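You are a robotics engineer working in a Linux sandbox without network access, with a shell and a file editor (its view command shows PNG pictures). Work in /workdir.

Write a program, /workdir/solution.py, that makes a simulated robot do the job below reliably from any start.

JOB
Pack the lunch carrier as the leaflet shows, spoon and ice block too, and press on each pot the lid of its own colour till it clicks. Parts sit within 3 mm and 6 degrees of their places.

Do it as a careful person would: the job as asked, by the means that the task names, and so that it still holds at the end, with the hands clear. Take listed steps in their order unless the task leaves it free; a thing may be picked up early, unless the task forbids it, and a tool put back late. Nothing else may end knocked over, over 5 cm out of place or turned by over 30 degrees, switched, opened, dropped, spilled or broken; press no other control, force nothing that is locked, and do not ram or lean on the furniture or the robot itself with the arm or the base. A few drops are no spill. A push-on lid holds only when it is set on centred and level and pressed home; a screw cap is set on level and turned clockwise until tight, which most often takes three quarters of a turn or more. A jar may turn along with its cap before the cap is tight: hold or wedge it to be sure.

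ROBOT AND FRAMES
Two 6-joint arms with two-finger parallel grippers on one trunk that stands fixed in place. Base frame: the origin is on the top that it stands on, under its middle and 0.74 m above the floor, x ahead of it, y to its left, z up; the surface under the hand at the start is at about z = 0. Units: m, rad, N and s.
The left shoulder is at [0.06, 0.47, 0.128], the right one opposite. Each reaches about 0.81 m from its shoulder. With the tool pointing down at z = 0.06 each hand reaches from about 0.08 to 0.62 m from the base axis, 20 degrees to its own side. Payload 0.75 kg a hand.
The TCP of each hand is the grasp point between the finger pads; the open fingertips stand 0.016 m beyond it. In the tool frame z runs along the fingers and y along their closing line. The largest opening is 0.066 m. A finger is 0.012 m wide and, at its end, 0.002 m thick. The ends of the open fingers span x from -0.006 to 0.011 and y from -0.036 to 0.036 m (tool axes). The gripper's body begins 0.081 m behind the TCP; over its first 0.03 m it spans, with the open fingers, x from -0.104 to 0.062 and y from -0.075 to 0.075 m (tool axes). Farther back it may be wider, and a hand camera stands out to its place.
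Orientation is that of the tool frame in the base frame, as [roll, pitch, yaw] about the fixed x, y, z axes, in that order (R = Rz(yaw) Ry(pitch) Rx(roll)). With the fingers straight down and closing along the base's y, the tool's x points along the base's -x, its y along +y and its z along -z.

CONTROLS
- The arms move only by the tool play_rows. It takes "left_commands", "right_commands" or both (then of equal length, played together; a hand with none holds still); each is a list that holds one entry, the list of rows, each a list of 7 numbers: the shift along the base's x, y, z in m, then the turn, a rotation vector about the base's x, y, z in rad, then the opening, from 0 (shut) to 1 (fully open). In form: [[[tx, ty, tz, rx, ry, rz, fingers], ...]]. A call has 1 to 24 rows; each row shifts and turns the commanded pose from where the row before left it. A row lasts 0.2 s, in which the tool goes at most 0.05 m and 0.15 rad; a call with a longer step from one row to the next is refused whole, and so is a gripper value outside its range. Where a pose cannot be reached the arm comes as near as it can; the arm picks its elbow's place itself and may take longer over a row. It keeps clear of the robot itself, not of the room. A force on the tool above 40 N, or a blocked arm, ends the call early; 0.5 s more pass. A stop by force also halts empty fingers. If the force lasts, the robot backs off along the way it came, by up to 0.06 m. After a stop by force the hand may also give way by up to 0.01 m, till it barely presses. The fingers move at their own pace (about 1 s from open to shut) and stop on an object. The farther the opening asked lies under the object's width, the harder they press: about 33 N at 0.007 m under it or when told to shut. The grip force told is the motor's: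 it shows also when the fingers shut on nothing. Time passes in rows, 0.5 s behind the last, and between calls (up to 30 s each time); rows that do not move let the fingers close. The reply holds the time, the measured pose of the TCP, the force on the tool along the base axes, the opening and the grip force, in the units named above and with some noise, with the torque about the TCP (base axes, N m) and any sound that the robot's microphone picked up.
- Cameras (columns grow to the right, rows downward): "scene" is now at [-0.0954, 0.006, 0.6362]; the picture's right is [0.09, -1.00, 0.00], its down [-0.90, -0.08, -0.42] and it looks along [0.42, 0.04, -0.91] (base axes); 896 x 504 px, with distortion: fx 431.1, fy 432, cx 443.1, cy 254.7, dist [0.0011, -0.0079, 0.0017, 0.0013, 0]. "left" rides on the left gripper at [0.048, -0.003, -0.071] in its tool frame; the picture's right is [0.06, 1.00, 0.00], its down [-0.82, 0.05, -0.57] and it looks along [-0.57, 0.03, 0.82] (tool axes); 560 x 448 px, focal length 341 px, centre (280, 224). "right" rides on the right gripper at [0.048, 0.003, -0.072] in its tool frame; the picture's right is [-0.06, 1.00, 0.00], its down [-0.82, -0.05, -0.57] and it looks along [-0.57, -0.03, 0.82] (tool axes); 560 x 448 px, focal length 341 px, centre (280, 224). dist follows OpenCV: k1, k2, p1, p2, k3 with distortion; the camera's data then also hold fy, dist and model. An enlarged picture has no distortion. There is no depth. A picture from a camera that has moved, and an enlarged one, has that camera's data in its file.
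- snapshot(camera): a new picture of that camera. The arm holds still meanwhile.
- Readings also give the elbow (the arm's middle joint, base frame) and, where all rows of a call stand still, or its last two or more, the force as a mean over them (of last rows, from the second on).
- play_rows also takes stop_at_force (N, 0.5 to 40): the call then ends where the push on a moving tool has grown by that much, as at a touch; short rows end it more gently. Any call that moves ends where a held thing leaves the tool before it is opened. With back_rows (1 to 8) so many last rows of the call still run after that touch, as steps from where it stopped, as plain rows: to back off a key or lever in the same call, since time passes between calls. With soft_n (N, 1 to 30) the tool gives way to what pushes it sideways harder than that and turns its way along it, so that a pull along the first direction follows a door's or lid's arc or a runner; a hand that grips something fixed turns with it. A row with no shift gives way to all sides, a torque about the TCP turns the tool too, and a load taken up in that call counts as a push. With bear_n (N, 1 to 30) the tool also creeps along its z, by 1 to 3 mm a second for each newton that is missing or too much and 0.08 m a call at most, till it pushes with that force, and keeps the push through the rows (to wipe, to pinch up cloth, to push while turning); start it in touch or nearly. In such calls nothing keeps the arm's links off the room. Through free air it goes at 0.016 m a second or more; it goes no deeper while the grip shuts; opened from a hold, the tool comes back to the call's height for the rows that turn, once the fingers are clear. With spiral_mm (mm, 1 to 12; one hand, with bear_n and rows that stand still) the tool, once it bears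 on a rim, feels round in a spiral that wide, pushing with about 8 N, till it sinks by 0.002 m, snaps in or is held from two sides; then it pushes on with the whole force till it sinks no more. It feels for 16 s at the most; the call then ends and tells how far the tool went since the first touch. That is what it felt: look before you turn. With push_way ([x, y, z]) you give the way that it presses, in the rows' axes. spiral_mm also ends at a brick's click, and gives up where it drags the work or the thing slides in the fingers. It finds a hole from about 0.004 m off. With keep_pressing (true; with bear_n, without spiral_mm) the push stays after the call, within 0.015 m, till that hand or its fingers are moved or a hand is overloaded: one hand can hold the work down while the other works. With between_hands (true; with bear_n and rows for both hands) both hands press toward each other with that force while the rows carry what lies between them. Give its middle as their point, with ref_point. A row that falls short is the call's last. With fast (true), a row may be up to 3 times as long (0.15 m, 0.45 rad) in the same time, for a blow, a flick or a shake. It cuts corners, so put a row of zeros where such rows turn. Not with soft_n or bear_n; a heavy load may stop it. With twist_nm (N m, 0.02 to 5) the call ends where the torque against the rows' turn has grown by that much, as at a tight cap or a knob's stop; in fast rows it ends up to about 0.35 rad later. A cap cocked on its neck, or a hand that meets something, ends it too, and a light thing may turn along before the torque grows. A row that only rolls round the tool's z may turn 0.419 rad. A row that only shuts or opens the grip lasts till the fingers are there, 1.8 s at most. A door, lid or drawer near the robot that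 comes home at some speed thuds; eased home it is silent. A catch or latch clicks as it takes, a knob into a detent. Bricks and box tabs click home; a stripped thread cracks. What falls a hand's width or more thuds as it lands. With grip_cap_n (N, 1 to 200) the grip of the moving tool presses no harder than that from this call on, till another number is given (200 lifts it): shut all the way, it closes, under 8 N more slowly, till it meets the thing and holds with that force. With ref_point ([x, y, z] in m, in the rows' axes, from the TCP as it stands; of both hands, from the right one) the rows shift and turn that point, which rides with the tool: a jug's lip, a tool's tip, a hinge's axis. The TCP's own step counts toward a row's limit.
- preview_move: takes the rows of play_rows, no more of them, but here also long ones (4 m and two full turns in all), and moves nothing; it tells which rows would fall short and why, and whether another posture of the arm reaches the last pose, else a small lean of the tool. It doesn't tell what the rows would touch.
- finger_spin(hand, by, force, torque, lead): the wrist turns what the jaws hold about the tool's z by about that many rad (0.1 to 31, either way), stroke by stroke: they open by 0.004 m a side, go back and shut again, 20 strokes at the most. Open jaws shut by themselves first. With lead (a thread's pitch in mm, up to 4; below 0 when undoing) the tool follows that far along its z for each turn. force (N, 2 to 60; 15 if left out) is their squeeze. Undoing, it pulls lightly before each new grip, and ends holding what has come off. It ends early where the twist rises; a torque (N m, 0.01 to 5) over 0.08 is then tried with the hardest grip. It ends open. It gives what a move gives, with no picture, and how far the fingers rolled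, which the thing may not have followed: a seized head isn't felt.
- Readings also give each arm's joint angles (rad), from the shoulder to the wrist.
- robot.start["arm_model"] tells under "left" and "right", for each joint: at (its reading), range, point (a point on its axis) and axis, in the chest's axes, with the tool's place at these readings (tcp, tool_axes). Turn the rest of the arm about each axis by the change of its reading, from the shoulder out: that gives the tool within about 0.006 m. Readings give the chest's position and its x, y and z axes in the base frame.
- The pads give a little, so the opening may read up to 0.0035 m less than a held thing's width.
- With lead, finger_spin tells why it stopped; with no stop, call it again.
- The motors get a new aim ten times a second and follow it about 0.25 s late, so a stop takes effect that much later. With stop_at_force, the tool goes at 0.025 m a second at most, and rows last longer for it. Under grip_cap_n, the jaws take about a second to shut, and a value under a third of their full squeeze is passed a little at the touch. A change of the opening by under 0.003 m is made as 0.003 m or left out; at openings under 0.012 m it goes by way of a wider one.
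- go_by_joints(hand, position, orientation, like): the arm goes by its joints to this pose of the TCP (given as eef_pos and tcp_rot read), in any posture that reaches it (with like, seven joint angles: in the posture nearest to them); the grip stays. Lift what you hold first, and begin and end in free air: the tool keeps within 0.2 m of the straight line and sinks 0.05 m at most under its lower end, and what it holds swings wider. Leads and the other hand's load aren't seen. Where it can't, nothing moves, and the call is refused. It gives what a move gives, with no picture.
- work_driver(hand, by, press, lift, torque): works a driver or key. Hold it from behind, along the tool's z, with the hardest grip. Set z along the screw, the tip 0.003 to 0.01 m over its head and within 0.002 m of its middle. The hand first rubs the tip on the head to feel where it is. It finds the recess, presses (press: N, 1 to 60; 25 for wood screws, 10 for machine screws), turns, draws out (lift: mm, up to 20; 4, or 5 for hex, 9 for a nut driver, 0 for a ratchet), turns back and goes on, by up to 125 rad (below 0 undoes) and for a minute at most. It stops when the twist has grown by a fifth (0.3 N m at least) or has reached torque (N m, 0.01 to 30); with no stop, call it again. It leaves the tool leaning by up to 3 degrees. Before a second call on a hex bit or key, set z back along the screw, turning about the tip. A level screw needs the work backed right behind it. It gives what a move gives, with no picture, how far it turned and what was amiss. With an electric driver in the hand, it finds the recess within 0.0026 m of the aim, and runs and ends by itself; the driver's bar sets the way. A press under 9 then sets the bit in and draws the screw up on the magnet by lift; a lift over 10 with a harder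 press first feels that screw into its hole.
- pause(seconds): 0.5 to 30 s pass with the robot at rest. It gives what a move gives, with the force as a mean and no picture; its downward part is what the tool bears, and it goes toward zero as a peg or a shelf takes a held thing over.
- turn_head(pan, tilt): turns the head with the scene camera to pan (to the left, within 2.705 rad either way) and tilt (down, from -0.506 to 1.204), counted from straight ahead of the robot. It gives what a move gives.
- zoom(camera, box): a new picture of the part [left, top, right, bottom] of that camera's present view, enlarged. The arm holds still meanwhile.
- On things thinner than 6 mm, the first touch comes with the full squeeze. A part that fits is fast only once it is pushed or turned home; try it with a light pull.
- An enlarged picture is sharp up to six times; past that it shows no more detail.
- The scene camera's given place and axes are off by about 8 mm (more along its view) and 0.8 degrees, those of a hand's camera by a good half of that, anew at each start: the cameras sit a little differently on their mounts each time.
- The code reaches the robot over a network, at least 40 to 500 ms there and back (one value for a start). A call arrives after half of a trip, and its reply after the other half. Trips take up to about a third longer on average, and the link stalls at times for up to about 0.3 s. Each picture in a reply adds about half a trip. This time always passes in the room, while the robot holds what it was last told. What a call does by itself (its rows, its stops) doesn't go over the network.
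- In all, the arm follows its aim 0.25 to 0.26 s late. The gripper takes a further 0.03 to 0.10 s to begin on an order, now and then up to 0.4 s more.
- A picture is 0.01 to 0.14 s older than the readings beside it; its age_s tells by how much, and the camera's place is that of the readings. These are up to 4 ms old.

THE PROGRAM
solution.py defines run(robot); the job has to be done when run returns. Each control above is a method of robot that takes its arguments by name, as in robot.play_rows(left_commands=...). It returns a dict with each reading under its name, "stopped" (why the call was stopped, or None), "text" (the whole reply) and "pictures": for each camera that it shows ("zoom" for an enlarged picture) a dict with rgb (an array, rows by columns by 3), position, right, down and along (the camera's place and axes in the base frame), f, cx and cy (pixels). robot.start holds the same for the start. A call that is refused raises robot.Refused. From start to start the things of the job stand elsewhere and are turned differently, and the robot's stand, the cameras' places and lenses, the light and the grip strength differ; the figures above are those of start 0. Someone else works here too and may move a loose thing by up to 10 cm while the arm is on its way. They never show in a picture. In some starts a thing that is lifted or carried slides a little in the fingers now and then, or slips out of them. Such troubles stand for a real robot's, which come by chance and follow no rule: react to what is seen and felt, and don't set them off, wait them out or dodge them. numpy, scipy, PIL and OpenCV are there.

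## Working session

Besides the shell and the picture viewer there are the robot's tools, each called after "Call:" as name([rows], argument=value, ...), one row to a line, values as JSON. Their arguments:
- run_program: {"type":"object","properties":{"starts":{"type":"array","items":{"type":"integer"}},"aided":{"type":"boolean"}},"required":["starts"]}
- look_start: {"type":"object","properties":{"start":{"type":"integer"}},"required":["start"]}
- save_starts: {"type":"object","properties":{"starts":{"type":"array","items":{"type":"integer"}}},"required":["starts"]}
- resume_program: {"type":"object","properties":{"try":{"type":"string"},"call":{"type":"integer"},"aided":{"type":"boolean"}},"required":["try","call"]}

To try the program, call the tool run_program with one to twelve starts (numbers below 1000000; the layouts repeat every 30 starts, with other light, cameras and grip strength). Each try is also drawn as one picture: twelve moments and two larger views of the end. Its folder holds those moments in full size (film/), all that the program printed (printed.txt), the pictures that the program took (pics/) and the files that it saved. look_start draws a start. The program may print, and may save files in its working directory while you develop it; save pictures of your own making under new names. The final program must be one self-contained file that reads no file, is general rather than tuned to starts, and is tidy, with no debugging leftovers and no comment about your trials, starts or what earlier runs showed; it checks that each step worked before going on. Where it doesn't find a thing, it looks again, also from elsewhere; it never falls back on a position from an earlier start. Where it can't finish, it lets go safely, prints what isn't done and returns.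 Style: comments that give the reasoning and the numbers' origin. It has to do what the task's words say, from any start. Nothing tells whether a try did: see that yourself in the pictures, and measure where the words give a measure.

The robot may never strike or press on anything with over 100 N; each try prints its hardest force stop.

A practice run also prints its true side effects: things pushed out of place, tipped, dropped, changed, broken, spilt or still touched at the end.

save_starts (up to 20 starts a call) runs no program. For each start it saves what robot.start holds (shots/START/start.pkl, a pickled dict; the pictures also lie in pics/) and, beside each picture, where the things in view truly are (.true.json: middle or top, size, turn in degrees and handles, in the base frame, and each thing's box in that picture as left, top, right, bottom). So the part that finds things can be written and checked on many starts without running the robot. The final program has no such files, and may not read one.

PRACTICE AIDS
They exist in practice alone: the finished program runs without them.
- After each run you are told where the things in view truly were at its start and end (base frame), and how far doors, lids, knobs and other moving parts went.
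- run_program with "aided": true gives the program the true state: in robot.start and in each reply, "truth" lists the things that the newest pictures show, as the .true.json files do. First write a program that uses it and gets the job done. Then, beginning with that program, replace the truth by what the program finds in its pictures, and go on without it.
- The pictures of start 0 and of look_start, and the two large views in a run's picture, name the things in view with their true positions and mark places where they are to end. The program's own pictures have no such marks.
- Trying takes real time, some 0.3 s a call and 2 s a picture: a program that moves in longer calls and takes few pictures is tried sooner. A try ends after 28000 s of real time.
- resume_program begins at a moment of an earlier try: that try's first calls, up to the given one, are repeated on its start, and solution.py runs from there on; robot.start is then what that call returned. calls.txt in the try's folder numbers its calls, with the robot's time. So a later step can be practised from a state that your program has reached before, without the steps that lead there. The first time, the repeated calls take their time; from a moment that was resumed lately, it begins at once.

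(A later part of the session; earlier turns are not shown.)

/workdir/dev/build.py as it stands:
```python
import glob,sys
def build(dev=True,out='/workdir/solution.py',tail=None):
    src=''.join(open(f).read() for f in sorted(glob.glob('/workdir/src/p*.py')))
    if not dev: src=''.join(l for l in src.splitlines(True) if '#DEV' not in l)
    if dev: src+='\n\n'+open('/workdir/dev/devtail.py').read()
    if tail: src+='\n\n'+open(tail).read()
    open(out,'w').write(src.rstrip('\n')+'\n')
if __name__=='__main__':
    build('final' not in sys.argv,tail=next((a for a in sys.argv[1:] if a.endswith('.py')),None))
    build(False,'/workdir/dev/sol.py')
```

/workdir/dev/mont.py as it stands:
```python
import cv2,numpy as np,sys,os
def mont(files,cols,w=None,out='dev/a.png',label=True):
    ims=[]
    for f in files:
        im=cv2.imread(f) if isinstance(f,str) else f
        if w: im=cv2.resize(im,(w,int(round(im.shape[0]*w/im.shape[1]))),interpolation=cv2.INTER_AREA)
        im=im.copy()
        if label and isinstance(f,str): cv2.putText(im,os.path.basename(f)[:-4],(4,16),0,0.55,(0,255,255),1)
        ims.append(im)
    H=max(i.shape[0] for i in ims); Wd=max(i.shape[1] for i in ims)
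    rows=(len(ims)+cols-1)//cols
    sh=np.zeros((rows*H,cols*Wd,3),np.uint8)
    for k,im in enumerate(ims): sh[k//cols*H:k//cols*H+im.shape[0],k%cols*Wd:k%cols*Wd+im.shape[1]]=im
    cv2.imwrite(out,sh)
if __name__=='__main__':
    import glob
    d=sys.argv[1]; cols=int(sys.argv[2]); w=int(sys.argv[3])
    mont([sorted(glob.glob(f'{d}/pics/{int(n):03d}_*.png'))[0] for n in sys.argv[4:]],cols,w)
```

```bash
cd /workdir && sed -n 360,700p src/p7_job.py
```

```text
        opening = max(arm.width, arm.opening)
        arm.go(sweep(self.calibration, arm.hand, arm.tool, raised(goal, lacking), self.obstacles(), opening, load))
        if lacking > 0.008:
            arm.go_straight(goal, STEADY)

    def park(self, arm, stand=0):
        """Beside the work, where the arm hides least from the head."""
        x, y, z = ((0.33, 0.5, 0.25), (0.16, 0.76, 0.25), (0.3, 0.3, 0.3))[stand]
        side = SIDE[arm.hand]
        goal = tool_pose((x, side * y, z), np.arctan2(side * (y - 0.47), x - 0.06))
        if np.linalg.norm(arm.miss(goal)[:3]) > 0.04:
            self.travel(arm, goal)

    def take_over(self, hand):
        """Clears the way for one arm, and before its first use lets it learn its errors."""
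        arm = self.arms[hand]
        for other in self.arms.values():
            if other is not arm:
                self.park(other)
        if hand not in self.calibrated:
            self.calibrate(arm)
            self.calibrated.add(hand)
        return arm

    def calibrate(self, arm):
        """Views of the carrier from three sides and heights set the joints' errors apart."""
        foot, good, fingers = shoulder(arm.hand)[:2], 0, False
        arm.opening = FULL_OPENING
        for turn, height in ((0, 0.2), (1.2, 0.16), (-1.2, 0.12), (0, 0.15), (0.6, 0.2)):
            middle = self.calibration.carrier()[:2, 3]
            heading = np.arctan2(*(middle - foot)[::-1]) + turn
            out = middle - 0.07 * np.array([np.cos(heading), np.sin(heading)]) - foot
            spot = foot + out * min(1, 0.49 / np.linalg.norm(out))
            self.travel(arm, tool_pose((*spot, height), np.arctan2(*(middle - spot)[::-1])))
            view = arm.look()
            fingers = self.see_fingers(view) or fingers
            good += self.see_carrier(view) > 100
            if fingers and good >= 3:
                return
        raise Trouble(f'the {arm.hand} camera does not make out the carrier')

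    # ------------------------------------------------------------ picking and placing

    def pick(self, arm, part, grasp):
        planned = part.pose
        arm.opening = opening_for(grasp.width)
        self.travel(arm, look_pose(part.pose @ grasp.tool, part.kind, part.pose))
        # It is measured from afar, and again from just over it in case someone has moved it since.
        for look in range(4):
            before = part.pose
            self.see_loose(arm.look(), part)
            change = untwist(inv(planned) @ part.pose)
            if np.linalg.norm(change[:3]) > 0.035 or np.linalg.norm(change[3:]) > 0.35:
                raise Amiss(f'the {part} has moved')
            if look and np.linalg.norm((part.pose - before)[:3, 3]) < 0.003:
                break
            arm.settle(backed_off(part.pose @ grasp.tool, part.kind, part.pose, 0.008), 0.002)
        goal, part.handled = part.pose @ grasp.tool, True
        arm.lower(goal, 10)
        if arm.miss(goal)[2] < -0.005:
            raise Trouble(f'the fingers met something at the {part}')
        for _ in range(3):
            miss = arm.miss(goal)
            if abs(miss[2]) > (0.0018 if GRIP_HEIGHT[part.kind] < 0.01 else 0.004) or np.hypot(*miss[:2]) > 0.0025:
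                arm.feel(goal, 12)
        arm.set_opening(0)
        if not self.gripping(arm, grasp):
            raise Trouble(f'the fingers did not shut on the {part}')
        # The pads centre the part and turn it square to them.
        self.held, self.grasp, self.in_hand = part, grasp, inv(grasp.tool)
        self.in_hand[[0, 2], 3] = (inv(arm.tool) @ part.pose)[[0, 2], 3]
        dev('say', 'picked', str(part), arm.width, (arm.miss(goal) * 1e3).round(1))  #DEV
        self.rise(arm)

    def gripping(self, arm, grasp):
        """The pads give, so the opening reads up to 3.5 mm less than the width between them."""
        return -0.0045 < arm.width - grasp.width < 0.003

    def check_grip(self, arm):
        if not self.gripping(arm, self.grasp):
            raise Trouble(f'the {self.held} slipped out of the fingers')

    def measure_held(self, arm):
        self.check_grip(arm)
        view = arm.look()
        if not self.see_held(view):
            raise Trouble(f'the {self.held} is not seen in the fingers')
        return view

    def release(self, arm):
        """Opens and draws the fingers back along themselves, to where the camera has the part in view."""
        part, self.held = self.held, None
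        part.pose = arm.tool @ self.in_hand
        arm.set_opening(opening_for(self.grasp.width))
        tool = arm.tool
        clear = backed_off(tool, part.kind, part.pose, 0.01)
        arm.go(straight(tool, clear, 0.01) + [look_pose(tool, part.kind, part.pose)], STEADY)

    def set_down(self, arm, spot):
        part = self.held
        self.travel(arm, raised(spot, CARRY_HEIGHT) @ inv(self.in_hand))
        self.check_grip(arm)
        self.see_held(arm.look())
        arm.go_straight(raised(spot, 0.025) @ inv(self.in_hand), STEADY)
        arm.lower(raised(spot, -0.003) @ inv(self.in_hand), 7)
        self.release(arm)
        part.pose = spot
        self.see_loose(arm.look(), part)

    def vantage(self, arm, view):
        """The pose nearby from which the camera best sees the carrier past what the fingers hold."""
        mount, obstacles, carrier = self.calibration.mount(arm.hand), self.obstacles(), self.calibration.carrier()
        around, held = self.solids(self.parts), placed(inv(mount) @ self.in_hand, self.held.shape.solids)

        def merit(offset):
            tool = pose(p=rz(heading_of(arm.tool)) @ offset) @ arm.tool
            back, q = inv(tool @ mount), self.calibration.joints_for(arm.hand, tool)
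            normals = visible_outline(view, self.carrier_members(), back @ carrier, placed(back, around) + held)[1]
            # Edges must run both ways to fix a place.
            return (np.log(1 + min(np.linalg.eigvalsh(normals.T @ normals)[0], 80)) - 8 * np.linalg.norm(offset) -
                    0.3 * (strain(q) + crowding(arm.hand, q, tool, arm.width, obstacles)))
        offset = max(product((-0.1, -0.06, -0.03, 0, 0.04), (-0.06, -0.03, 0, 0.03, 0.06), (0, 0.03)), key=merit)
        return pose(p=rz(heading_of(arm.tool)) @ offset) @ arm.tool

    def insert(self, arm, seat):
        """Lowers the held part onto its seat (carrier's frame), and presses it home if it is a lid."""
        part, snaps = self.held, arm.snaps
        entry = {'spoon': 0.027, 'lid': PLATE_TOP + 0.044}.get(part.kind, RIM_TOP) - seat[2, 3]

        def goal(height):
            return self.calibration.carrier() @ raised(seat, height) @ inv(self.in_hand)

        def is_in():
            """A lid rests 2 mm high till it is pressed. Anything much higher sits on a rim."""
            dev('say', 'down', (arm.miss(goal(0)) * 1e3).round(1), arm.force)  #DEV
            return arm.miss(goal(0))[2] > -0.004 or (part.kind == 'lid' and arm.snaps > snaps)

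        for attempt in range(4):
            self.travel(arm, goal(CARRY_HEIGHT + 0.003 - seat[2, 3]))
            view = self.measure_held(arm)
            if self.see_carrier(view) < 120:
                self.travel(arm, self.vantage(arm, view))
                if not self.see_carrier(self.measure_held(arm)):
                    raise Trouble('the carrier is not where it was')
                self.travel(arm, goal(CARRY_HEIGHT + 0.003 - seat[2, 3]))
            arm.go_straight(goal(entry + 0.02), STEADY)
            self.see_carrier(self.measure_held(arm))
            arm.settle(goal(entry + 0.005), 0.001)
            dev('say', 'hover', (arm.miss(goal(entry + 0.005)) * 1e3).round(1))  #DEV
            # Pressed down, the soft arm skids outward. A well holds a part against that; the cradles do not.
            arm.lower(goal(0 if part.kind == 'spoon' else -0.003), 8)
            # Feeling round for the hole can drag the light carrier: it is for a part that is still
            # up on the rim after a fresh aim.
            if attempt and part.kind != 'spoon' and not is_in() and -arm.miss(goal(0))[2] > 0.55 * entry:
                arm.seek()
            if is_in():
                break
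        else:
            raise Trouble(f'the {part} does not go in')
        if part.kind == 'lid':
            part.clicked = part.clicked or arm.snaps > snaps or self.press(arm)
        self.release(arm)
        self.check_packed(arm, part)

    def check_packed(self, arm, part):
        view, seat = arm.look(), self.seat(part)
        self.see_carrier(view)
        seen = self.see_packed(view, part, seat)
        dev('say', 'packed', str(part), None if seen is None else (untwist(inv(seat) @ seen) * 1e3).round(1))  #DEV
        if seen is None or not sits_well(part.kind, seat, seen):
            part.done, part.seated = False, None
            part.pose = self.calibration.carrier() @ (seat if seen is None else seen)
            raise (Trouble if seen is None else Amiss)(f'the {part} does not sit in its place')
        part.done, part.seated, part.pose = part.kind != 'lid' or part.clicked, seat, None

    def press(self, arm):
        """Pushes down, some 4 N more each time, till the lid snaps; tells whether it did. The arm
        yields like a spring, the softer the farther it reaches out."""
        reach = np.linalg.norm(arm.tool[:2, 3] - shoulder(arm.hand)[:2])
        step, snaps, top, pushed = np.array([0, 0, -0.0105 * reach ** 2, 0, 0, 0]), arm.snaps, arm.tool[2, 3], 0
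        while arm.snaps == snaps and pushed < 16 and arm.force[2] < 35 and top - arm.tool[2, 3] < 0.008:
            pushed = 0 if arm.play([step / 2, step / 2, 0 * step]) else pushed + 1
            dev('say', 'press', round((top - arm.tool[2, 3]) * 1e3, 1), arm.force, arm.width, arm.snaps - snaps)  #DEV
            if not pushed:
                break
        if pushed:
            arm.play([-step * pushed / 3] * 3)
        return arm.snaps > snaps

    def review(self, part):
        """Checks a packed part from close by. A lid that has not clicked is pressed with the shut fingertips."""
        T = self.pose_of(part)
        options = grasp_options(self.calibration, part.kind, T, self.obstacles(part))
        if not options:
            raise Trouble(f'no arm reaches the {part}')
        grasp = min(options.values(), key=lambda option: option[0])[1]
        arm, outlook = self.take_over(grasp.hand), look_pose(T @ grasp.tool, part.kind, T)
        arm.opening = FULL_OPENING
        self.travel(arm, outlook)
        self.check_packed(arm, part)
        if part.done:
            return
        T, snaps = self.pose_of(part), arm.snaps
        touch = raised(T @ grasp.tool, heights('lid', T).max() - apply(T @ grasp.tool, FINGERTIP)[2])
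        arm.set_opening(0)
        arm.settle(raised(touch, 0.008), 0.003)
        arm.lower(raised(touch, -0.003), 8)
        part.clicked = arm.snaps > snaps or self.press(arm)
        arm.go_straight(outlook, STEADY)
        arm.set_opening(FULL_OPENING)
        self.check_packed(arm, part)
        if not part.done:
            part.seated, part.pose = None, self.pose_of(part)       # to be taken off and set on anew
            raise Amiss(f'the {part} did not click')

    def audit(self):
        """Looks over what is packed with the head's camera. What seems amiss is due for a review."""
        covered = [self.twins(part)[0] for part in self.parts if part.kind == 'lid' and part.seated is not None]
        packed = [part for part in self.parts if part.done and part not in covered]
        if not packed:
            return
        for arm in self.arms.values():
            self.park(arm)
        self.robot.turn_head(pan=0, tilt=HEAD_TILT)
        view = self.enlarged(self.scene_view(), apply(self.calibration.carrier(), ring(0.14, 0.12, 0.03)))
        if not self.see_carrier(view):
            raise Trouble('the carrier is not where it was')
        for part in packed:
            seen = self.see_packed(view, part, part.seated)
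            dev('say', 'audit', str(part), None if seen is None else (untwist(inv(part.seated) @ seen) * 1e3).round(1))  #DEV
            part.done = seen is not None and sits_well(part.kind, part.seated, seen)

    def pack(self, part):
        """One pick and place: to the part's seat, or to a spot from where it can get there. A loose
        neighbour that leaves the fingers no room is taken out of the way first."""
        carrier, points = self.calibration.carrier(), apply(part.pose, CORNERS[part.kind])
        move = plan_move(self.calibration, part.kind, part.pose, carrier @ self.seat(part), self.obstacles(part))
        for other in [other for other in self.others(part) if other.pose is not None and move.cost > CRAMPED]:
            if np.linalg.norm(apply(other.pose, CORNERS[other.kind])[:, None] - points, axis=2).min() < 0.02:
                aside = lift_out(self.calibration, other.kind, other.pose, self.obstacles(other))
                part, move = (other, aside) if aside.cost < move.cost else (part, move)
        if move.cost > HOPELESS:
            raise Trouble(f'no arm has room to move the {part}')
        dev('say', 'MOVE', str(part), move.grasp.hand, round(move.cost, 2), round(np.degrees(np.arcsin(move.grasp.tool[2, 0]))), move.target[:3, 3].round(3))  #DEV
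        arm, place = self.take_over(move.grasp.hand), part.pose
        try:
            self.pick(arm, part, move.grasp)
            place = move.target
            if heights(part.kind, move.target).min() > 0.005:
                self.insert(arm, inv(carrier) @ move.target)
            else:
                self.set_down(arm, move.target)
        except Trouble:
            self.shunned.append(place @ move.grasp.tool)
            raise

    def recover(self):
        """Gets the hands clear, finds everything anew and puts down what is still held."""
        if self.held and not self.gripping(self.arms[self.grasp.hand], self.grasp):
            self.held.pose, self.held = flat(*self.arms[self.grasp.hand].tool[:2, 3]), None
        for arm in self.arms.values():
            if arm.opening == 0 and not self.held:
                arm.set_opening(opening_for(arm.width))
        try:
            self.survey()
        finally:
            if self.held:
                arm, kind = self.arms[self.grasp.hand], self.held.kind
                attitude = inv(resting(kind, arm.tool @ self.in_hand)[0])
                grasp = self.grasp._replace(tool=inv(self.in_hand))
                self.set_down(arm, put_aside(self.calibration, kind, grasp, attitude, self.obstacles()).target)

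    def leave(self):
        """Gets the hands clear. What could not be put away is lowered onto whatever is under it."""
        if self.held:
            arm = self.arms[self.grasp.hand]
            arm.lower(raised(arm.tool, -self.lowest(arm.tool)), 7)
            self.release(arm)
        for arm in self.arms.values():
            self.park(arm)

    def next_part(self):
        for part in self.parts:
            if not part.done and part.troubles < MOST_TROUBLES and (part.kind != 'lid' or self.twins(part)[0].done):
                return part
        return None

    def do(self):
        """Takes the parts in turn. What is packed is looked over before each new kind of part, and at the end."""
        astray, audited, troubles = True, 'pot', 0
        for _ in range(100):
            part = None
            try:
                if astray:
                    self.recover()
                astray, part = False, self.next_part()
                due = part and part.kind
                dev('mark', str(part))  #DEV
                if part and part.seated is not None:
                    self.review(part)
                elif due != audited:
                    self.audit()
                    audited = due
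                elif part is None:
                    break
                elif part.pose is None:
                    raise Trouble(f'the {part} was not found')
                else:
                    self.pack(part)
                    part.troubles //= 2     # it has got on, so it is worth more tries
            except (Trouble, self.robot.Refused) as trouble:
                print(trouble)
                dev('say', 'TROUBLE', trouble)  #DEV
                astray, troubles = not isinstance(trouble, Amiss), troubles + 1
                if part:
                    part.troubles += 1
                dev('mark', 'trouble')  #DEV
                if troubles > 4 * MOST_TROUBLES and not self.held:
                    break
        try:
            self.leave()
        except (Trouble, self.robot.Refused) as trouble:
            print(trouble)
        missing = [str(part) for part in self.parts if not part.done] if self.parts else ['everything']
        print('Not done: ' + ', '.join(missing) if missing else 'The carrier is packed.')


def sits_well(kind, seat, T):
    """The task allows 3 mm and 6 degrees. The spoon can lie anywhere along its cradles; a part that
    is down in a well cannot be that far off, so there the limit only leaves room for the measurement."""
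    error, limit = untwist(inv(seat) @ T), 0.0023 if kind == 'spoon' else 0.004
    return np.hypot(*error[:2]) < limit and abs(error[2]) < 0.0045 and np.linalg.norm(error[3:]) < 0.1


def run(robot):
    Job(robot).do()
```

```bash
cd /workdir && cat dev/judge038.py && cat dev/t_end.py && ls && ls tries 2>/dev/null | tail -20 && sed -n 1,140p src/p1_shapes.py
```

```text
"""end states as printed by the simulator (mm, degrees): carrier, five pots, ice, spoon"""
import numpy as np
END={
270:[(333,-12,-80),(379,78),(394,-1),(407,-79),(300,63),(315,-14),(327,-94),(250,-18)],
271:[(354,-114,-99),(427,-43),(415,-123),(401,-202),(347,-33),(336,-111),(323,-191),(273,-97)],
272:[(304,52,-99),(377,123),(364,44),(351,-37),(297,134),(285,54),(273,-24),(223,71)],
273:[(306,-100,-90),(368,-20),(366,-101),(366,-181),(287,-19),(288,-99),(286,-180),(223,-91)],
274:[(239,18,-94),(307,93),(300,12),(293,-68),(227,100),(220,18),(215,-61),(156,30)],
275:[(306,1,-90),(368,82),(368,0),(367,-80),(287,80),(288,2),(287,-80),(224,9)],
276:[(349,28,78),(274,-37),(290,42),(307,119),(351,-55),(367,25),(384,102),(429,4)],
277:[(336,-5,102),(293,-97),(276,-19),(259,59),(371,-78),(355,1),(336,78),(419,6)],
278:[(328,24,-89),(388,104),(388,24),(390,-54),(307,105),(308,23),(309,-56),(244,31)],
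279:[(259,-40,-94),(324,35),(320,-44),(314,-125),(245,42),(239,-38),(233,-117),(175,-27)],
280:[(230,-134,-107),(312,-75),(289,-151),(264,-229),(235,-53),(212,-129),(189,-206),(153,-103)],
281:[(351,-3,-93),(416,75),(413,-7),(409,-86),(337,79),(332,-3),(329,-81),(269,8)]}
W=np.array([(-80,61),(0,61),(80,61),(-80,-19),(0,-19),(80,-19),(-6,-83)])
def loc(c,P):
    a=np.radians(c[2]); return (np.array(P,float)-c[:2])@np.array([[np.cos(a),-np.sin(a)],[np.sin(a),np.cos(a)]])
if __name__=='__main__':
    for s,r in END.items():
        e=loc(r[0],r[1:])-W; print(s,'pots/ice worst %.1f'%np.linalg.norm(e[:6],axis=1).max(),'spoon',e[6].round(1),'%.1f'%np.linalg.norm(e[6]))
    # earlier batches: carrier, spoon, and the program's last own measurement along the cradles
    OLD=[((349,28,78),(428,3),-1.0),((336,-4,103),(419,9),.3),((327,24,-89),(245,30),-1.2),((258,-40,-94),(176,-29),.1),((230,-134,-107),(153,-103),-.5),((351,-4,-93),(269,6),1.8),((315,64,89.5),(399,56),-1.5),((254,-66,-89.5),(171,-61),.3),((307,2,-90),(224,8),-.7),((210,70,-92),(127,78),.2),((326,30,-93),(244,42),-2.0),((207,-28,-167),(193,53),1.1),
    ((276,47,-92),(194,57),-.8),((232,74,-11),(209,-6),-.8),((345,-55,-4),(332,-138),-1.2),((364,-44,-91),(280,-38),1.6),((306,0,-90),(223,8),-1.2),((326,-107,-89.6),(242,-102),.6),((353,-3,-90.6),(270,5),-.6),((346,55,85),(429,42),-.9),((241,47,167),(265,128),1.0),((307,100,-90),(224,107),-1.5),((198,20,5),(198,-65),-1.3),((314,143,-100),(233,165),-.5)]
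    d=np.array([(loc(c,[p])[0][0]+6,m) for c,p,m in OLD]); print('truth mean %.2f sd %.2f; own mean %.2f; truth-own mean %.2f sd %.2f'%(d[:,0].mean(),d[:,0].std(),d[:,1].mean(),(d[:,0]-d[:,1]).mean(),(d[:,0]-d[:,1]).std()))
"""measure the spoon in the last enlarged head picture of clean runs"""
from off import *
import glob,json,sys
from judge038 import END,loc
start=Run('036_start263').L[0][2]
class R: pass
R.start=start; ims=[]
for s,r in END.items():
    d='/workdir/runs/038_start%d'%s; f=sorted(glob.glob(d+'/pics/*_zoom.png'),key=lambda p:int(os.path.basename(p).split('_')[0]))[-1]; m=json.load(open(f[:-3]+'json'))
    j=Job(R()); v=View('scene',dict(m,rgb=cv2.imread(f)[...,::-1].copy())); sold._LOG.clear()
    cols=('orange','green','purple','yellow','red')
    j.parts=[Part(k,cols[w],w) for k in ('pot','lid') for w in range(5)]+[Part('spoon','pink'),Part('ice block','blue',ICE_WELL)]
    for p in j.parts: p.seated=j.seat(p)
    j.calibration.reset_carrier(flat(r[0][0]/1e3,r[0][1]/1e3,np.radians(r[0][2])),0.001)
    for _ in range(3): n=j.see_carrier(v)
    e=untwist(inv(SPOON_SEAT)@j.see_packed(v,j.parts[10],SPOON_SEAT))*1e3
    print(s,'carrier points',n,'picture',e[:2].round(1),'turn %.1f deg'%np.degrees(e[5]/1e3),'rounded truth',(loc(r[0],r[7:])[0]-(-6,-83)).round(1))
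    if s in (270,273,278): ims.append(draw(v,520,str(s)))
show(ims,3)
__pycache__
dev
pics
runs
shots
solution.py
src
start0
# ---------------------------------------------------------------- shapes

# All sizes were measured by fitting these shapes to close-up pictures. A shape's origin is the
# middle of its underside. An outline is that of a convex set of points; its cue tells what changes
# across it, `seen` which of its points can be seen from where, and `solid` which solid it lies on.
# A faint one counts for little where it is missed.
Outline = namedtuple('Outline', 'points cue seen solid faint', defaults=(None, 0, False))
Box = namedtuple('Box', 'pose half')
Shape = namedtuple('Shape', 'outlines solids')


def box(hx, hy, z0, z1, x=0.0, y=0.0):
    return Box(flat(x, y, 0, (z0 + z1) / 2), np.array([hx, hy, (z1 - z0) / 2]))


def placed(T, solids):
    return [Box(T @ b.pose, b.half) for b in solids]


def grid(xs, ys, zs=(0,)):
    return np.array(list(product(xs, ys, zs)), float)


def ring(hx, hy, z, radius=0.0, x=0.0, y=0.0):
    """Points round a level rectangle with rounded corners."""
    arc = np.linspace(0, np.pi / 2, 5 if radius else 1)
    return np.array([[x + sx * (hx - radius) + radius * np.cos(a), y + sy * (hy - radius) + radius * np.sin(a), z]
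                     for k, (sx, sy) in enumerate(((1, 1), (-1, 1), (-1, -1), (1, -1)))
                     for a in arc + k * np.pi / 2])


def block(hx, hy, z0, z1, radius, top_edge, bottom_edge):
    """Points of a block with rounded corners and edges."""
    rings = []
    for a in np.linspace(0, np.pi / 2, 4):
        for edge, z, inward in ((top_edge, z1, -1), (bottom_edge, z0, 1)):
            inset, depth = edge * (1 - np.cos(a)), edge * (1 - np.sin(a))
            rings.append(ring(hx - inset, hy - inset, z + inward * depth, max(radius - inset, 0)))
    return np.unique(np.vstack(rings), axis=0)


def through(points, eye, z, half):
    """Whether the rays from an eye above a pot to these points pass through a square at height z."""
    crossing = eye + (points - eye) * ((z - eye[2]) / (points[:, 2] - eye[2]))[:, None]
    return (np.abs(crossing[:, :2]) < half).all(axis=1) & (eye[2] > 0.044)


def pot_shape():
    """A clear pot shows full colour only in the food, seen through its mouth, and in its band."""
    food, mouth, band = 0.0363, 0.0439, 0.02516
    outlines = [Outline(block(0.02374, 0.02374, 0.02, food, 0.005, 0.0046, 0.0046), 'colour',
                        lambda X, eye: through(X, eye, mouth, 0.0241) & (X[:, 2] > 0.03)),
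                Outline(ring(0.0243, 0.0243, mouth, 0.0062), 'colour',
                        lambda X, eye: through(X, eye, food - 0.003, 0.0234))]
    for side in range(4):
        R = rz(side * np.pi / 2)
        face = np.array([[band, y, z] for y in (-band, band) for z in (0.01976, 0.0286)]) @ R.T
        outlines.append(Outline(face, 'colour', lambda X, eye, normal=R[:, 0]:
                                (eye - X) @ normal > 0.1 * np.linalg.norm(eye - X, axis=1), faint=True))
    return Shape(outlines, [box(0.025, 0.025, 0, 0.044)])


def finger_shape(width):
    """Both fingers as the hand's camera sees them, in the tool frame."""
    finger = np.array([[0.0145, 0.0153, -0.014], [0.0085, 0.0002, 0.0176],
                       [-0.0015, -0.0001, 0.0168], [-0.0129, 0.0031, -0.014]]) + [0, width / 2, 0]
    return Shape([Outline(finger * [1, side, 1], 'finger', lambda X, eye: X[:, 2] > -0.0139) for side in (1, -1)], [])


# The carrier's x runs to the right and its y upward in the leaflet's view from above.
PLATE_TOP, RIM_TOP = 0.0105, 0.0258
WELLS = [(-0.08, 0.061), (0.0, 0.061), (0.08, 0.061), (-0.08, -0.019), (0.0, -0.019), (0.08, -0.019)]
ICE_WELL = 5
SPOON_SEAT = flat(0.02, -0.083, 0, 0.018)       # as the leaflet draws it: bowl toward -x, 1.5 mm from the end stop


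def carrier_shape(filled=()):
    outlines = [Outline(block(0.125, 0.102, 0, PLATE_TOP, 0.018, 0.0022, 0.0022), 'plate')]
    solids = [box(0.125, 0.102, -0.02, PLATE_TOP)]      # on into the top, so that nothing can seem to lie under it
    for k, (x, y) in enumerate(WELLS):
        hy = 0.017 if k == ICE_WELL else 0.03
        outlines.append(Outline(ring(0.03, hy, RIM_TOP, 0, x, y), 'rim', None, len(solids)))
        if k not in filled:
            # The foot of the chamfer shows as an edge only on walls that face the eye.
            def facing(X, eye, middle=np.array([x, y]), half=np.array([0.026, hy - 0.004])):
                outward = np.trunc((X[:, :2] - middle) / half * 1.001)
                return ((eye - X)[:, :2] * outward).sum(axis=1) < 0.7 * (eye - X)[:, 2]
            outlines.append(Outline(ring(0.026, hy - 0.004, 0.0234, 0, x, y), 'hole', facing, len(solids)))
        solids.append(box(0.03, hy, PLATE_TOP, RIM_TOP, x, y))
    cradles = [box(hx, 0.012, PLATE_TOP, 0.027, x, -0.083) for hx, x in ((0.004, -0.012), (0.0113, 0.0593))]
    return Shape(outlines, solids + cradles)


SHAPES = {
    'pot': pot_shape(),
    'lid': Shape([Outline(block(0.0279, 0.0279, 0, 0.0134, 0.0009, 0.0019, 0.0001), 'colour')],
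                 [box(0.028, 0.028, 0, 0.0134)]),
    'ice block': Shape([Outline(block(0.0248, 0.012, 0, 0.0596, 0.0027, 0.0024, 0.0024), 'colour')],
                       [box(0.025, 0.012, 0, 0.064)]),
    # The spoon's origin is under the middle of its handle; neck and bowl are white and lie toward -x.
    'spoon': Shape([Outline(block(0.045, 0.0069, 0, 0.012, 0.0037, 0.004, 0.004), 'colour')],
                   [box(0.045, 0.007, 0, 0.012), box(0.01, 0.0045, 0.003, 0.009, -0.055),
                    box(0.016, 0.012, 0, 0.012, -0.081)]),
}
# The handle looks alike either way round. The outer half of the bowl and the sides of the neck, which
# are paler than all that they can lie on, tell which way it is.
BOWL = Shape([Outline(np.array([rz(a)[0] * (0.0158, 0.0118, 0) + (-0.08, 0, 0.009) for a in np.arange(0, 6.2, 0.2)]),
                      'rim', lambda X, eye: X[:, 0] < -0.067),
              Outline(grid((-0.065, -0.044), (-0.004, 0.004), (0.008,)),
                      'rim', lambda X, eye: np.abs(X[:, 0] + 0.0545) < 0.0085)], [])
# However a pot has tumbled, its clear wall shows greyer than the wood. That edge is too soft for fine work.
TUMBLED = dict(SHAPES, pot=SHAPES['pot']._replace(outlines=SHAPES['pot'].outlines + [
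    Outline(block(0.025, 0.025, 0, 0.044, 0.0062, 0.0003, 0.005), 'plate', faint=True)]))
SYMMETRY = {'pot': 4, 'lid': 4, 'ice block': 2, 'spoon': 1}
FACES = [np.eye(3), rx(np.pi / 2), rx(np.pi), rx(-np.pi / 2), ry(-np.pi / 2), ry(np.pi / 2)]
# How a part can come to lie on the top, upright first; and halfway between, leaning on other things.
RESTS = {'pot': FACES[:3], 'lid': FACES[:3], 'ice block': FACES[:2] + FACES[-1:], 'spoon': FACES[:1]}
LEANS = {'pot': [rx(0.8), rx(2.35)], 'lid': [rx(0.8), rx(2.35)],
         'ice block': [rx(0.8), ry(0.8), rx(0.8) @ ry(np.pi / 2)], 'spoon': []}


def upright(T):
    return lean_of(T) < np.pi / 4


def resting(kind, T):
    """A frame under the middle of a part at pose T, its z along the part's most nearly vertical
    axis, given in the part's frame; and the part's half sizes along its axes."""
    body, R = SHAPES[kind].solids[0], max(FACES, key=lambda R: T[2, :3] @ R[:, 2])
    half = np.abs(R.T) @ body.half
    return body.pose @ pose(R, -half[2] * R[:, 2]), half


def corners(shape):
    """Points on the upper and lower face of a shape's solids."""
    return np.vstack([apply(b.pose, grid((-1, -0.5, 0, 0.5, 1), (-1, 0, 1), (-1, 1)) * b.half) for b in shape.solids])


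CORNERS = {kind: corners(shape) for kind, shape in SHAPES.items()}
```

```bash
cd /workdir && python dev/judge038.py; for f in runs/035_start*/printed.txt runs/036_start*/printed.txt; do echo "== $f"; awk '/MOVE pink spoon/{p=1} /MOVE blue ice/{p=0} p' $f | grep -E "hover|down|packed|picked|TROUBLE|audit pink" | cut -c1-130; done | head -170
```

```text
270 pots/ice worst 1.5 spoon [-2.5  0.2] 2.5
271 pots/ice worst 1.5 spoon [1.9 0.3] 1.9
272 pots/ice worst 1.6 spoon [-0.1  0. ] 0.1
273 pots/ice worst 1.4 spoon [-3.  0.] 3.0
274 pots/ice worst 2.3 spoon [-0.2 -0.6] 0.7
275 pots/ice worst 1.4 spoon [-2.  1.] 2.2
276 pots/ice worst 1.5 spoon [-0.8 -0.2] 0.9
277 pots/ice worst 2.1 spoon [-0.5 -0.5] 0.7
278 pots/ice worst 1.5 spoon [-2.5 -0.9] 2.6
279 pots/ice worst 2.1 spoon [-1.1 -1.7] 2.0
280 pots/ice worst 1.2 spoon [-1.1  0.3] 1.2
281 pots/ice worst 1.5 spoon [-0.7  0.5] 0.9
truth mean -0.49 sd 1.08; own mean -0.36; truth-own mean -0.12 sd 0.62
== runs/035_start246/printed.txt
== runs/035_start247/printed.txt
== runs/035_start248/printed.txt
== runs/035_start249/printed.txt
== runs/035_start250/printed.txt
== runs/035_start251/printed.txt
== runs/035_start252/printed.txt
== runs/035_start253/printed.txt
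== runs/035_start254/printed.txt
== runs/035_start255/printed.txt
== runs/035_start256/printed.txt
== runs/035_start257/printed.txt
== runs/036_start258/printed.txt
== runs/036_start259/printed.txt
== runs/036_start260/printed.txt
== runs/036_start261/printed.txt
== runs/036_start262/printed.txt
== runs/036_start263/printed.txt
== runs/036_start264/printed.txt
== runs/036_start265/printed.txt
== runs/036_start266/printed.txt
== runs/036_start267/printed.txt
== runs/036_start268/printed.txt
== runs/036_start269/printed.txt
```

```bash
cd /workdir && ls src && grep -n "class Arm" -A215 src/p5*.py src/p4*.py src/p6*.py | cut -d- -f3- | head -260
```

```text
p0_geom.py
p1_shapes.py
p2_vision.py
p3_belief.py
p4_find.py
p5_plan.py
p6_arm.py
p7_job.py
src/p6_arm.py:14:class Arm:
    """Moves the tool to true poses: it undoes the learnt errors and leads each joint by what it trails."""

    def __init__(self, robot, hand, calibration):
        self.robot, self.hand, self.calibration = robot, hand, calibration
        self.slack = np.zeros(6)        # where in its play each joint is, from -1 to 1
        self.q, self.opening, self.snaps = None, FULL_OPENING, 0
        self.read(robot.start)
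        # The camera's given place is a constant step away from where the tool's reading puts it.
        camera = forward(hand, self.q) @ HAND_CAMERA[hand]
        self.picture_offset = robot.start['pictures'][hand]['position'] - camera[:3, 3]

    @property
    def tool(self):
        return self.calibration.true_tool(self.hand, self.q)

    def read(self, reply):
        roll, pitch, yaw = reply[self.hand + '_tcp_rot']
        self.note_reading(pose(rz(yaw) @ ry(pitch) @ rx(roll), reply[self.hand + '_eef_pos']))
        self.width, self.force = reply[self.hand + '_width'], np.array(reply[self.hand + '_contact_force'])
        self.snaps += any(word in reply.get('heard', '') for word in ('snap', 'click'))

    def note_reading(self, T):
        if self.q is not None:
            self.calibration.moved(self.hand, forward(self.hand, self.q), T)
        self.q = inverse(self.hand, T)

    def look(self):
        picture = dict(self.robot.snapshot(camera=self.hand)['pictures'][self.hand])
        picture['position'] = picture['position'] - self.picture_offset
        view = View(self.hand, picture, self.width)
        view.hide_fingers(self.calibration.mount(self.hand))
        before = self.q
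        self.note_reading(view.read_pose @ inv(HAND_CAMERA[self.hand]))     # the joints creep on at rest
        self.slack = np.clip(self.slack + (before - self.q) / trailing(self.hand, self.q)[1], -1, 1)
        return view

    def play(self, rows, **options):
        """Plays rows of shift and turn; tells why they were stopped, if they were."""
        for first in range(0, len(rows), 24):
            commands = [[*map(float, row), self.opening / FULL_OPENING] for row in rows[first:first + 24]]
            reply = self.robot.play_rows(**{self.hand + '_commands': [commands]}, **options)
            self.read(reply)
            if reply['stopped']:
                return reply['stopped']
        return None

    def command(self, q, slack):
        """The commanded pose under which the joints come to rest at q."""
        sag, play = trailing(self.hand, q)
        return forward(self.hand, q + sag + slack * play)

    def follow(self, way, step, **options):
        """Goes through these poses in rows no longer than step."""
        start, q, slack, rows = self.q, self.q, self.slack, []
        command = self.command(q, slack)
        for T in way:
            ahead = self.calibration.joints_for(self.hand, T)
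            slack = slack + (np.sign(ahead - q) - slack) * np.minimum(1, np.abs(ahead - q) / 0.003)
            q = ahead
            for following in straight(command, self.command(q, slack), step):
                rows.append(np.r_[following[:3, 3] - command[:3, 3], rotvec(following[:3, :3] @ command[:3, :3].T)])
                command = following
        stopped = self.play(rows + [np.zeros(6)], **options)
        if stopped:
            # A stop takes the command back along its way, mostly downward, to where the tool has got.
            command, (sag, play) = self.command(self.q, slack), trailing(self.hand, self.q)
            command[2, 3] = forward(self.hand, self.q)[2, 3]
            slack = (inverse(self.hand, command) - self.q - sag) / play
        elif len(way) <= 2:
            slack = slack + (self.q - start) / 0.002      # over a short way no joint turns back
        self.slack = np.clip(slack, -1, 1)
        dev('move', self.hand, q - self.q, self.miss(way[-1]), len(rows), stopped, self.force)  #DEV
        return stopped

    def go(self, way, step=BRISK):
        """As follow, through free air."""
        stopped = self.follow(way, step)
        if stopped or np.linalg.norm(self.miss(way[-1])[:3]) > 0.04:
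            raise Trouble(stopped or f'the {self.hand} arm fell short')

    def go_straight(self, goal, step):
        self.go(straight(self.tool, goal, 0.02), step)

    def feel(self, goal, force):
        """Goes slowly toward a pose till the push grows by this force."""
        self.follow(straight(self.tool, goal, 0.02), SLOW, stop_at_force=force)

    def lower(self, goal, force):
        """Feels its way down. Friction can feign a touch, so only a harder push that gets nowhere is one."""
        for extra in (0, 0, 3, 6, 6):
            before = self.tool[2, 3]
            self.feel(goal, force + extra)
            if self.miss(goal)[2] > -0.004 or (extra == 6 and before - self.tool[2, 3] < 0.001):
                break

    def seek(self):
        """From a touch on a rim, feels round for the hole and sinks into it."""
        self.play([np.zeros(6)], bear_n=8, spiral_mm=5, push_way=[0, 0, -1])
        self.slack = np.zeros(6)

    def miss(self, goal):
        """Shift and turn, in base axes, that the tool still lacks."""
        tool = self.tool
        return np.r_[goal[:3, 3] - tool[:3, 3], rotvec(goal[:3, :3] @ tool[:3, :3].T)]

    def settle(self, goal, within):
        """Creeps down to a pose till it is within so much sideways. Each correction also sinks a
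        little, so that the shoulder, which has the most play, need not turn back."""
        self.go_straight(raised(goal, 0.006), SLOW)
        for _ in range(6):
            miss = self.miss(goal)
            if np.hypot(*miss[:2]) < within and abs(miss[2]) < 0.004 and np.linalg.norm(miss[3:]) < 0.02:
                break
            self.go_straight(raised(goal, np.clip(-miss[2] - 0.002, -0.001, 0.003)), SLOW)

    def set_opening(self, opening):
        self.opening = opening
        self.play([np.zeros(6)] * 2)
```

```bash
cd /workdir && cat dev/off.py | head -70; ls runs/036_start263 | head; cat dev/t_sp8.py | head -40; cat dev/rep.py | head -40
```

```text
"""offline access to logged views with the job's state"""
import sys,os; sys.path.insert(0,'/workdir/dev')
import build; os.makedirs('/tmp/off',exist_ok=True); build.build(True,'/tmp/off/sold.py'); os.chdir('/tmp/off'); sys.path.insert(0,'/tmp/off')
import sold; from sold import *
import pickle,cv2
from show import rundir,files
from mont import mont
class Run:
    def __init__(s,name):
        s.name=name; s.d=rundir(name); s.L=pickle.load(open(s.d+'/log.pkl','rb')); s.fs=files(s.d)
        s.views={e[2]:e for e in s.L if e[0]=='view'}; s.fits={}
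        for e in s.L:
            if e[0]=='fit': s.fits.setdefault(e[3],[]).append(e)
        s.calls={e[1]:e for e in s.L if e[0]=='call'}
    def truth(s,k):
        T=s.calls[s.views[k][1]][4].get('truth') or []
        return {t['name']:t for t in (T['things'] if isinstance(T,dict) else T)}
    def at(s,k):
        _,n,pic,cam,meta,width,state=s.views[k]
        class R: start=next((e[2] for e in s.L if e[0]=='start0'),s.L[0][2])
        j=restore(Job(R()),state); sold._PIC[0]=k
        v=View(cam,dict(meta,rgb=cv2.imread(s.fs[k-1])[...,::-1].copy()),width)
        if cam!='scene': v.hide_fingers(j.calibration.mount(cam))
        sold._LOG.clear(); return j,v
def lastfits(): return [e for e in sold._LOG if e[0]=='fit']
def draw(v,w=420,text=''):
    im=np.uint8(np.clip(v.rgb,0,255))[...,::-1].copy(); sc=w/im.shape[1]; im=cv2.resize(im,None,fx=sc,fy=sc,interpolation=cv2.INTER_AREA); last={e[2]:e for e in lastfits()}
    for j,e in enumerate(last.values()):
        col=[(255,255,0),(255,0,255),(0,255,0)][j%3]
        for p in e[4][::2]:
            if np.abs(p).max()<5000: cv2.circle(im,tuple(np.round(((p+.5)*sc-.5)*16).astype(int)),12,col,-1,cv2.LINE_AA,4)
        if j<4: cv2.putText(im,f'{e[2]} {e[5]:.2f}',(34,14+14*j),0,.42,col,1)
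    cv2.putText(im,str(v.pic),(2,14),0,.45,(0,255,255),1); cv2.putText(im,text,(2,im.shape[0]-6),0,.45,(0,255,255),1); return im
def show(ims,cols=4): mont(ims,cols,out='/workdir/dev/a.png')
calls.txt
dev.txt
film
film.png
log.pkl
pics
printed.txt
solution.py
from off import *
import glob,re,collections
old=SHAPES['spoon']
def mk(w,h=0.012,e=0.004): return Shape([Outline(block(0.045,w,0,h,0.0037,e,e),'colour')],[old.solids[0],box(0.010,0.0045,0.003,0.009,-0.055),box(0.016,0.012,0,0.012,-0.081)])
S={'69':mk(.0069),'70':mk(.0070),'71':mk(.0071)}
res=collections.defaultdict(list)
for d in sorted(sum([glob.glob('/workdir/runs/%s_*'%p) for p in ['031','035']],[])):
    r=Run(os.path.basename(d)); txt=open(d+'/dev.txt').read().splitlines()
    first=None; got=False
    for l in txt:
        if 'fit held pink' in l and not got:
            got=True; pic=int(re.search(r'pic(\d+)',l)[1])
            for k,sh in S.items():
                j,v=r.at(pic); j.held.shape=sh; T0=j.in_hand.copy()
                for _ in range(4): j.see_held(v)
                res[k].append(np.r_[(j.in_hand-T0)[[0,2],3]*1e3,lastfits()[-1][5]])
for k,A in res.items(): A=np.array(A); print(k,len(A),'median',np.median(A,0).round(2),'sd',A.std(0).round(2))
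"""short report of runs: troubles, outcome by the logged truth, notable events"""
import sys,glob,pickle,re,numpy as np
NAME={'orange':'carrot pot','green':'pea pot','purple':'plum pot','yellow':'mango pot','red':'beetroot pot'}
def things(r):
    T=r.get('truth') or []
    return T['things'] if isinstance(T,dict) else T
for d in sorted(glob.glob('/workdir/runs/'+sys.argv[1]+'*'),key=lambda s:int(s.split('start')[-1])):
    txt=open(d+'/dev.txt').read().splitlines(); print('==',d.split('/')[-1],txt[-1].split()[0],'moves',sum('MOVE' in l for l in txt),'downs',sum('] hover' in l for l in txt),'seeks',sum('since the first' in l for l in txt),'snaps',sum('heard: snap' in l for l in txt))
    for l in txt:
        if 'TROUBLE' in l or 'Error' in l or ('heard' in l and 'snap' not in l) or ('TEXT' in l and not re.search('as much as was asked|snap|first touch|sank and bears',l)): print('  ',l[:170])
```

```bash
cd /workdir && for f in runs/035_start*/dev.txt runs/036_start*/dev.txt; do echo "== $f"; awk '/MOVE pink spoon/{p=1} /MOVE blue ice/{p=0} p' $f | grep -E "hover|\] down|\] packed|TROUBLE" | cut -c1-130; done | head -150
```

```text
== runs/035_start246/dev.txt
[292] hover [ 0.8 -0.3  0.6 -2.  -0.2 -3.3]
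[293] down [  0.6  -0.8   0.2 -12.2   7.7   2.5] [-0.6 -1.7  3.9]
[296] packed pink spoon [-0.3  0.5  0.1 -0.4 -0.  -3.9]
== runs/035_start247/dev.txt
[314] hover [-0.6 -0.6 -1.8 -1.7  0.8  1.1]
[315] down [-0.3 -0.3 -0.4  2.2  4.3 -3.5] [ 1.6 -1.7  6.1]
[318] packed pink spoon [ 0.5 -0.3  0.1 -0.  -0.2  5. ]
== runs/035_start248/dev.txt
[298] hover [-0.4 -0.1 -1.4  0.1  0.1 -1.4]
[301] down [-0.9 -2.2 -0.8 -8.9  4.3  3.6] [-0.8 -1.6  6.8]
[304] packed pink spoon [-3.1  0.9  0.1 -0.  -0.1 -6. ]
[304] TROUBLE the pink spoon does not sit in its place
[325] hover [-0.8  0.5 -2.9  1.3  1.  -2.7]
[329] down [-1.1  0.9 -5.2 13.7  5.6 -0.5] [-2.5  8.8  6.4]
[340] hover [-0.  -0.  -3.2 -0.9 -3.5  2.5]
[341] down [-1.1 -0.2 -0.2 -1.2  3.  -7.9] [-0.4  1.6 -0.3]
[344] packed pink spoon [-1.3  1.   0.   0.   0.   8.5]
== runs/035_start249/dev.txt
[326] hover [-0.6 -0.3 -3.   0.2  1.3 -0.8]
[327] down [-0.  -0.1  1.5  0.8  3.3 -2.3] [ 0.3 -0.5  9.2]
[330] packed pink spoon [-0.4  0.  -0.   0.   0.1  1.9]
== runs/035_start250/dev.txt
[334] hover [-0.3 -0.5 -2.4 -1.2 -4.2 -3.4]
[335] down [-0.2 -0.2 -0.8 -1.2 -4.9  2.7] [0.2 0.1 0.7]
[338] packed pink spoon [-0.6  0.5  0.1 -0.  -0.1 -1.9]
== runs/035_start251/dev.txt
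[351] hover [-1.1 -0.4  3.   4.  -1.   0.6]
[354] down [ -0.6  -1.7  -0.9 -11.7   5.1   2.1] [-1.9 -3.7 11.8]
[357] packed pink spoon [-2.9  1.4  0.2  0.1  0.  -1. ]
[357] TROUBLE the pink spoon does not sit in its place
[382] hover [-1.8  1.1 -0.9  6.9  8.2 -2.7]
[386] down [-1.   1.3 -5.9 19.1  7.9 -1.8] [ 2.3 -6.4  4.1]
[396] hover [ 0.1 -0.3 -1.4 -4.  -2.6 -0.1]
[398] down [-0.3  1.4 -0.9  7.5 -0.8 -0.4] [-2.3  7.7  2.6]
[401] packed pink spoon [1.6 0.7 0.1 0.  0.  2. ]
== runs/035_start252/dev.txt
[335] hover [-0.  -0.3 -2.6  4.7 -7.2  3.3]
[336] down [-0.8 -0.  -0.8 -1.6  3.  -0.8] [-1.4  1.7  6.4]
[339] packed pink spoon [-1.  -0.7  0.1  0.4 -0.  -0.5]
== runs/035_start253/dev.txt
[295] hover [-0.1  0.7 -2.2  0.5 -0.2 -0.4]
[299] down [-0.5 -1.  -2.8 -9.   4.7 -4.1] [-0.4  0.5 -0.8]
[302] packed pink spoon [10.8  1.1  0.2 -0.  -0.1  3.2]
[302] TROUBLE the pink spoon does not sit in its place
[324] hover [-0.6  0.5  0.3 -3.7 -0.1  3.3]
[328] down [-0.7 -1.3 -1.2 -8.6 -1.3 -0.2] [-1.4 -4.6 16.3]
[331] packed pink spoon [-3.3  0.8  0.1  0.  -0.1 -4.5]
[331] TROUBLE the pink spoon does not sit in its place
[353] hover [-0.6  0.4 -0.4  3.8  3.3  3.6]
[357] down [ -0.8  -2.   -1.  -13.5   6.1   4.4] [ 0.7  0.  10.2]
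[360] packed pink spoon [-0.1  1.1  0.  -0.   0.1 -0.4]
== runs/035_start254/dev.txt
[347] hover [-0.6  0.4 -2.6 -3.   2.9  1.4]
[348] down [-0.3  0.4 -0.2  1.5  2.   1.2] [-0.4 -2.7 -0.8]
[351] packed pink spoon [-0.1  0.5  0.   0.  -0.2  0.7]
== runs/035_start255/dev.txt
[308] hover [0.2 0.5 2.4 1.3 2.5 5.7]
[312] down [ 1.1 -1.3 -1.1 -9.6  3.6 -0.8] [-0.1 -0.6 17.3]
[315] packed pink spoon [-1.9 -0.5  0.1  0.   0.1  0.3]
[325] packed pink spoon [-3.1 -0.4  0.   0.   0.  -1.7]
[325] TROUBLE the pink spoon does not sit in its place
[350] hover [-1.   0.2 -2.2  3.3  0.4  3.3]
[351] down [-0.5 -0.2 -0.8  4.8  5.1 -2.5] [-0.2  2.4  8.8]
[354] packed pink spoon [ 0.  -0.2 -0.   0.   0.1 -1.4]
== runs/035_start256/dev.txt
[342] hover [ 0.7  0.4 -1.1  6.8 -0.1 -2.6]
[346] down [ -0.2  -1.8  -1.5 -11.7   4.4  -3.9] [1.1 3.3 7.4]
[349] packed pink spoon [-1.5  0.5  0.1 -0.2  0.   2.5]
== runs/035_start257/dev.txt
[277] TROUBLE the pink spoon has moved
[296] hover [ 0.5  0.5 -1.3  0.8 -4.6 -3.7]
[300] down [-1.3 -1.5 -1.4 -9.2  6.1  2.8] [ 0.8  3.4 13.5]
[303] packed pink spoon [-3.1 -0.   0.1  0.   0.1 -2.8]
[303] TROUBLE the pink spoon does not sit in its place
[326] hover [ 0.1 -0.7 -1.9 -7.1  2.8  4.1]
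[331] down [-0.2 -0.5 -4.2  0.6  0.2  3.4] [-0.1  4.9 -0.6]
[342] hover [-0.   0.1 -1.1  1.9  3.5  1.3]
[343] down [ 0.1  0.6 -0.9  2.6  0.8 -1.3] [0.1 3.4 1. ]
[346] packed pink spoon [ 1.4  1.2  0.1 -0.3  0.  -1.6]
== runs/036_start258/dev.txt
[329] hover [ 0.2  0.1  0.5  6.2 -3.1  2.1]
[330] down [-0.5  0.5 -1.2 -6.7  1.8 -3.5] [1.  1.7 6.8]
[333] packed pink spoon [-0.7  0.9  0.1  0.  -0.1  4.5]
== runs/036_start259/dev.txt
[313] hover [-0.3  0.7 -2.7 -1.6  2.4  1.4]
[314] down [-0.5 -0.  -0.7  0.5 -1.9  0. ] [ 0.6 -0.2  5.3]
[317] packed pink spoon [-0.3  0.1  0.1  0.   0.  -1.1]
== runs/036_start260/dev.txt
[301] hover [-0.5  0.7  1.   5.6  0.1 -1. ]
[302] down [ 0.4  0.3 -0.2 -5.8  5.5  4.3] [1.6 1.3 6.5]
[305] packed pink spoon [-1.4 -0.5 -0.  -0.   0.3 -2. ]
== runs/036_start261/dev.txt
[354] hover [ 0.2  0.6 -3.   6.9  4.1 -5.4]
[355] down [ 0.1  0.2 -1.1 -5.2 -2.6  3.3] [0.8 1.7 5.9]
[358] packed pink spoon [ 0.1 -0.5  0.   0.  -0.1 -3.1]
== runs/036_start262/dev.txt
[309] hover [-0.5  0.6 -3.2 -0.8  1.2  3.3]
[310] down [ 0.8  0.5 -1.4 -2.8  5.4 -3.1] [1.7 0.5 7.1]
[313] packed pink spoon [-1.2 -0.7  0.   0.  -0.1  1.7]
== runs/036_start263/dev.txt
[354] hover [ 0.2  0.3 -2.   2.7 -1.8  4.3]
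[355] down [ 0.   1.  -1.4 -2.5  2.4 -3.9] [-0.2  0.2  2.5]
[358] packed pink spoon [ 0.7  0.2  0.  -0.1 -0.   4.2]
== runs/036_start264/dev.txt
[359] hover [-0.4  0.  -3.1  0.   2.8 -1.8]
[360] down [ 0.2  1.  -3.5 -1.7  3.2 -0.3] [ 0.  -0.6  0.5]
[363] packed pink spoon [ 0.   0.2  0.1  0.  -0.   2.4]
== runs/036_start265/dev.txt
[335] hover [-0.  -1.1  0.4 -3.8  2.   3.2]
[336] down [-0.6  2.9 -0.4  8.1  1.  -0.5] [0.1 0.8 7.3]
[339] packed pink spoon [-2.4 -0.5  0.1  0.1 -0.2 -0.6]
[339] TROUBLE the pink spoon does not sit in its place
[366] hover [-0.3  0.6 -1.3 -0.7  0.2 -2.4]
[369] down [-0.5  0.2 -1.5  4.4 -2.   2.1] [-4.9  3.8  0.3]
[372] packed pink spoon [-1.4 -0.3  0.1 -0.   0.1  2.1]
== runs/036_start266/dev.txt
[310] hover [ 0.6  0.3 -3.4 -0.1  0.4 -1.2]
[311] down [ 0.4 -0.6 -0.4  3.5 -2.6  2.1] [ 0.1 -1.   2.1]
[314] packed pink spoon [ 1.4 -0.7  0.1  0.  -0.  -1.2]
== runs/036_start267/dev.txt
[314] hover [-1.  -0.3 -1.9  2.   4.4 -2.4]
[315] down [ 0.7  0.3 -1.6 -6.4  3.8  1.5] [ 0.4 -0.5 -0.7]
[318] packed pink spoon [-1.2  0.4  0.1 -0.   0.1 -4.7]
== runs/036_start268/dev.txt
[302] hover [ 0.4 -0.7 -1.7 -3.5 -0.7 -1.1]
[306] down [  0.3  -1.3  -5.4 -10.3   2.6   0.1] [-3.6 -6.5 10.8]
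[317] hover [-0.8 -0.1 -2.8 -0.1  0.7 -3.8]
[318] down [ 0.5  0.1 -2.6 -3.7  4.4 -2.4] [0.5 0.9 7.1]
[321] packed pink spoon [-1.  -0.1  0.1 -0.  -0.  10.6]
== runs/036_start269/dev.txt
[461] hover [ 0.4  0.1  6.5  9.4 -5.4 -1.4]
[462] down [ 0.3 -1.2 -1.1 -4.1 -1.8 -1.3] [-0.8 -0.1  2.5]
[465] packed pink spoon [-0.8 -0.2  0.   0.  -0.4  5.8]
```

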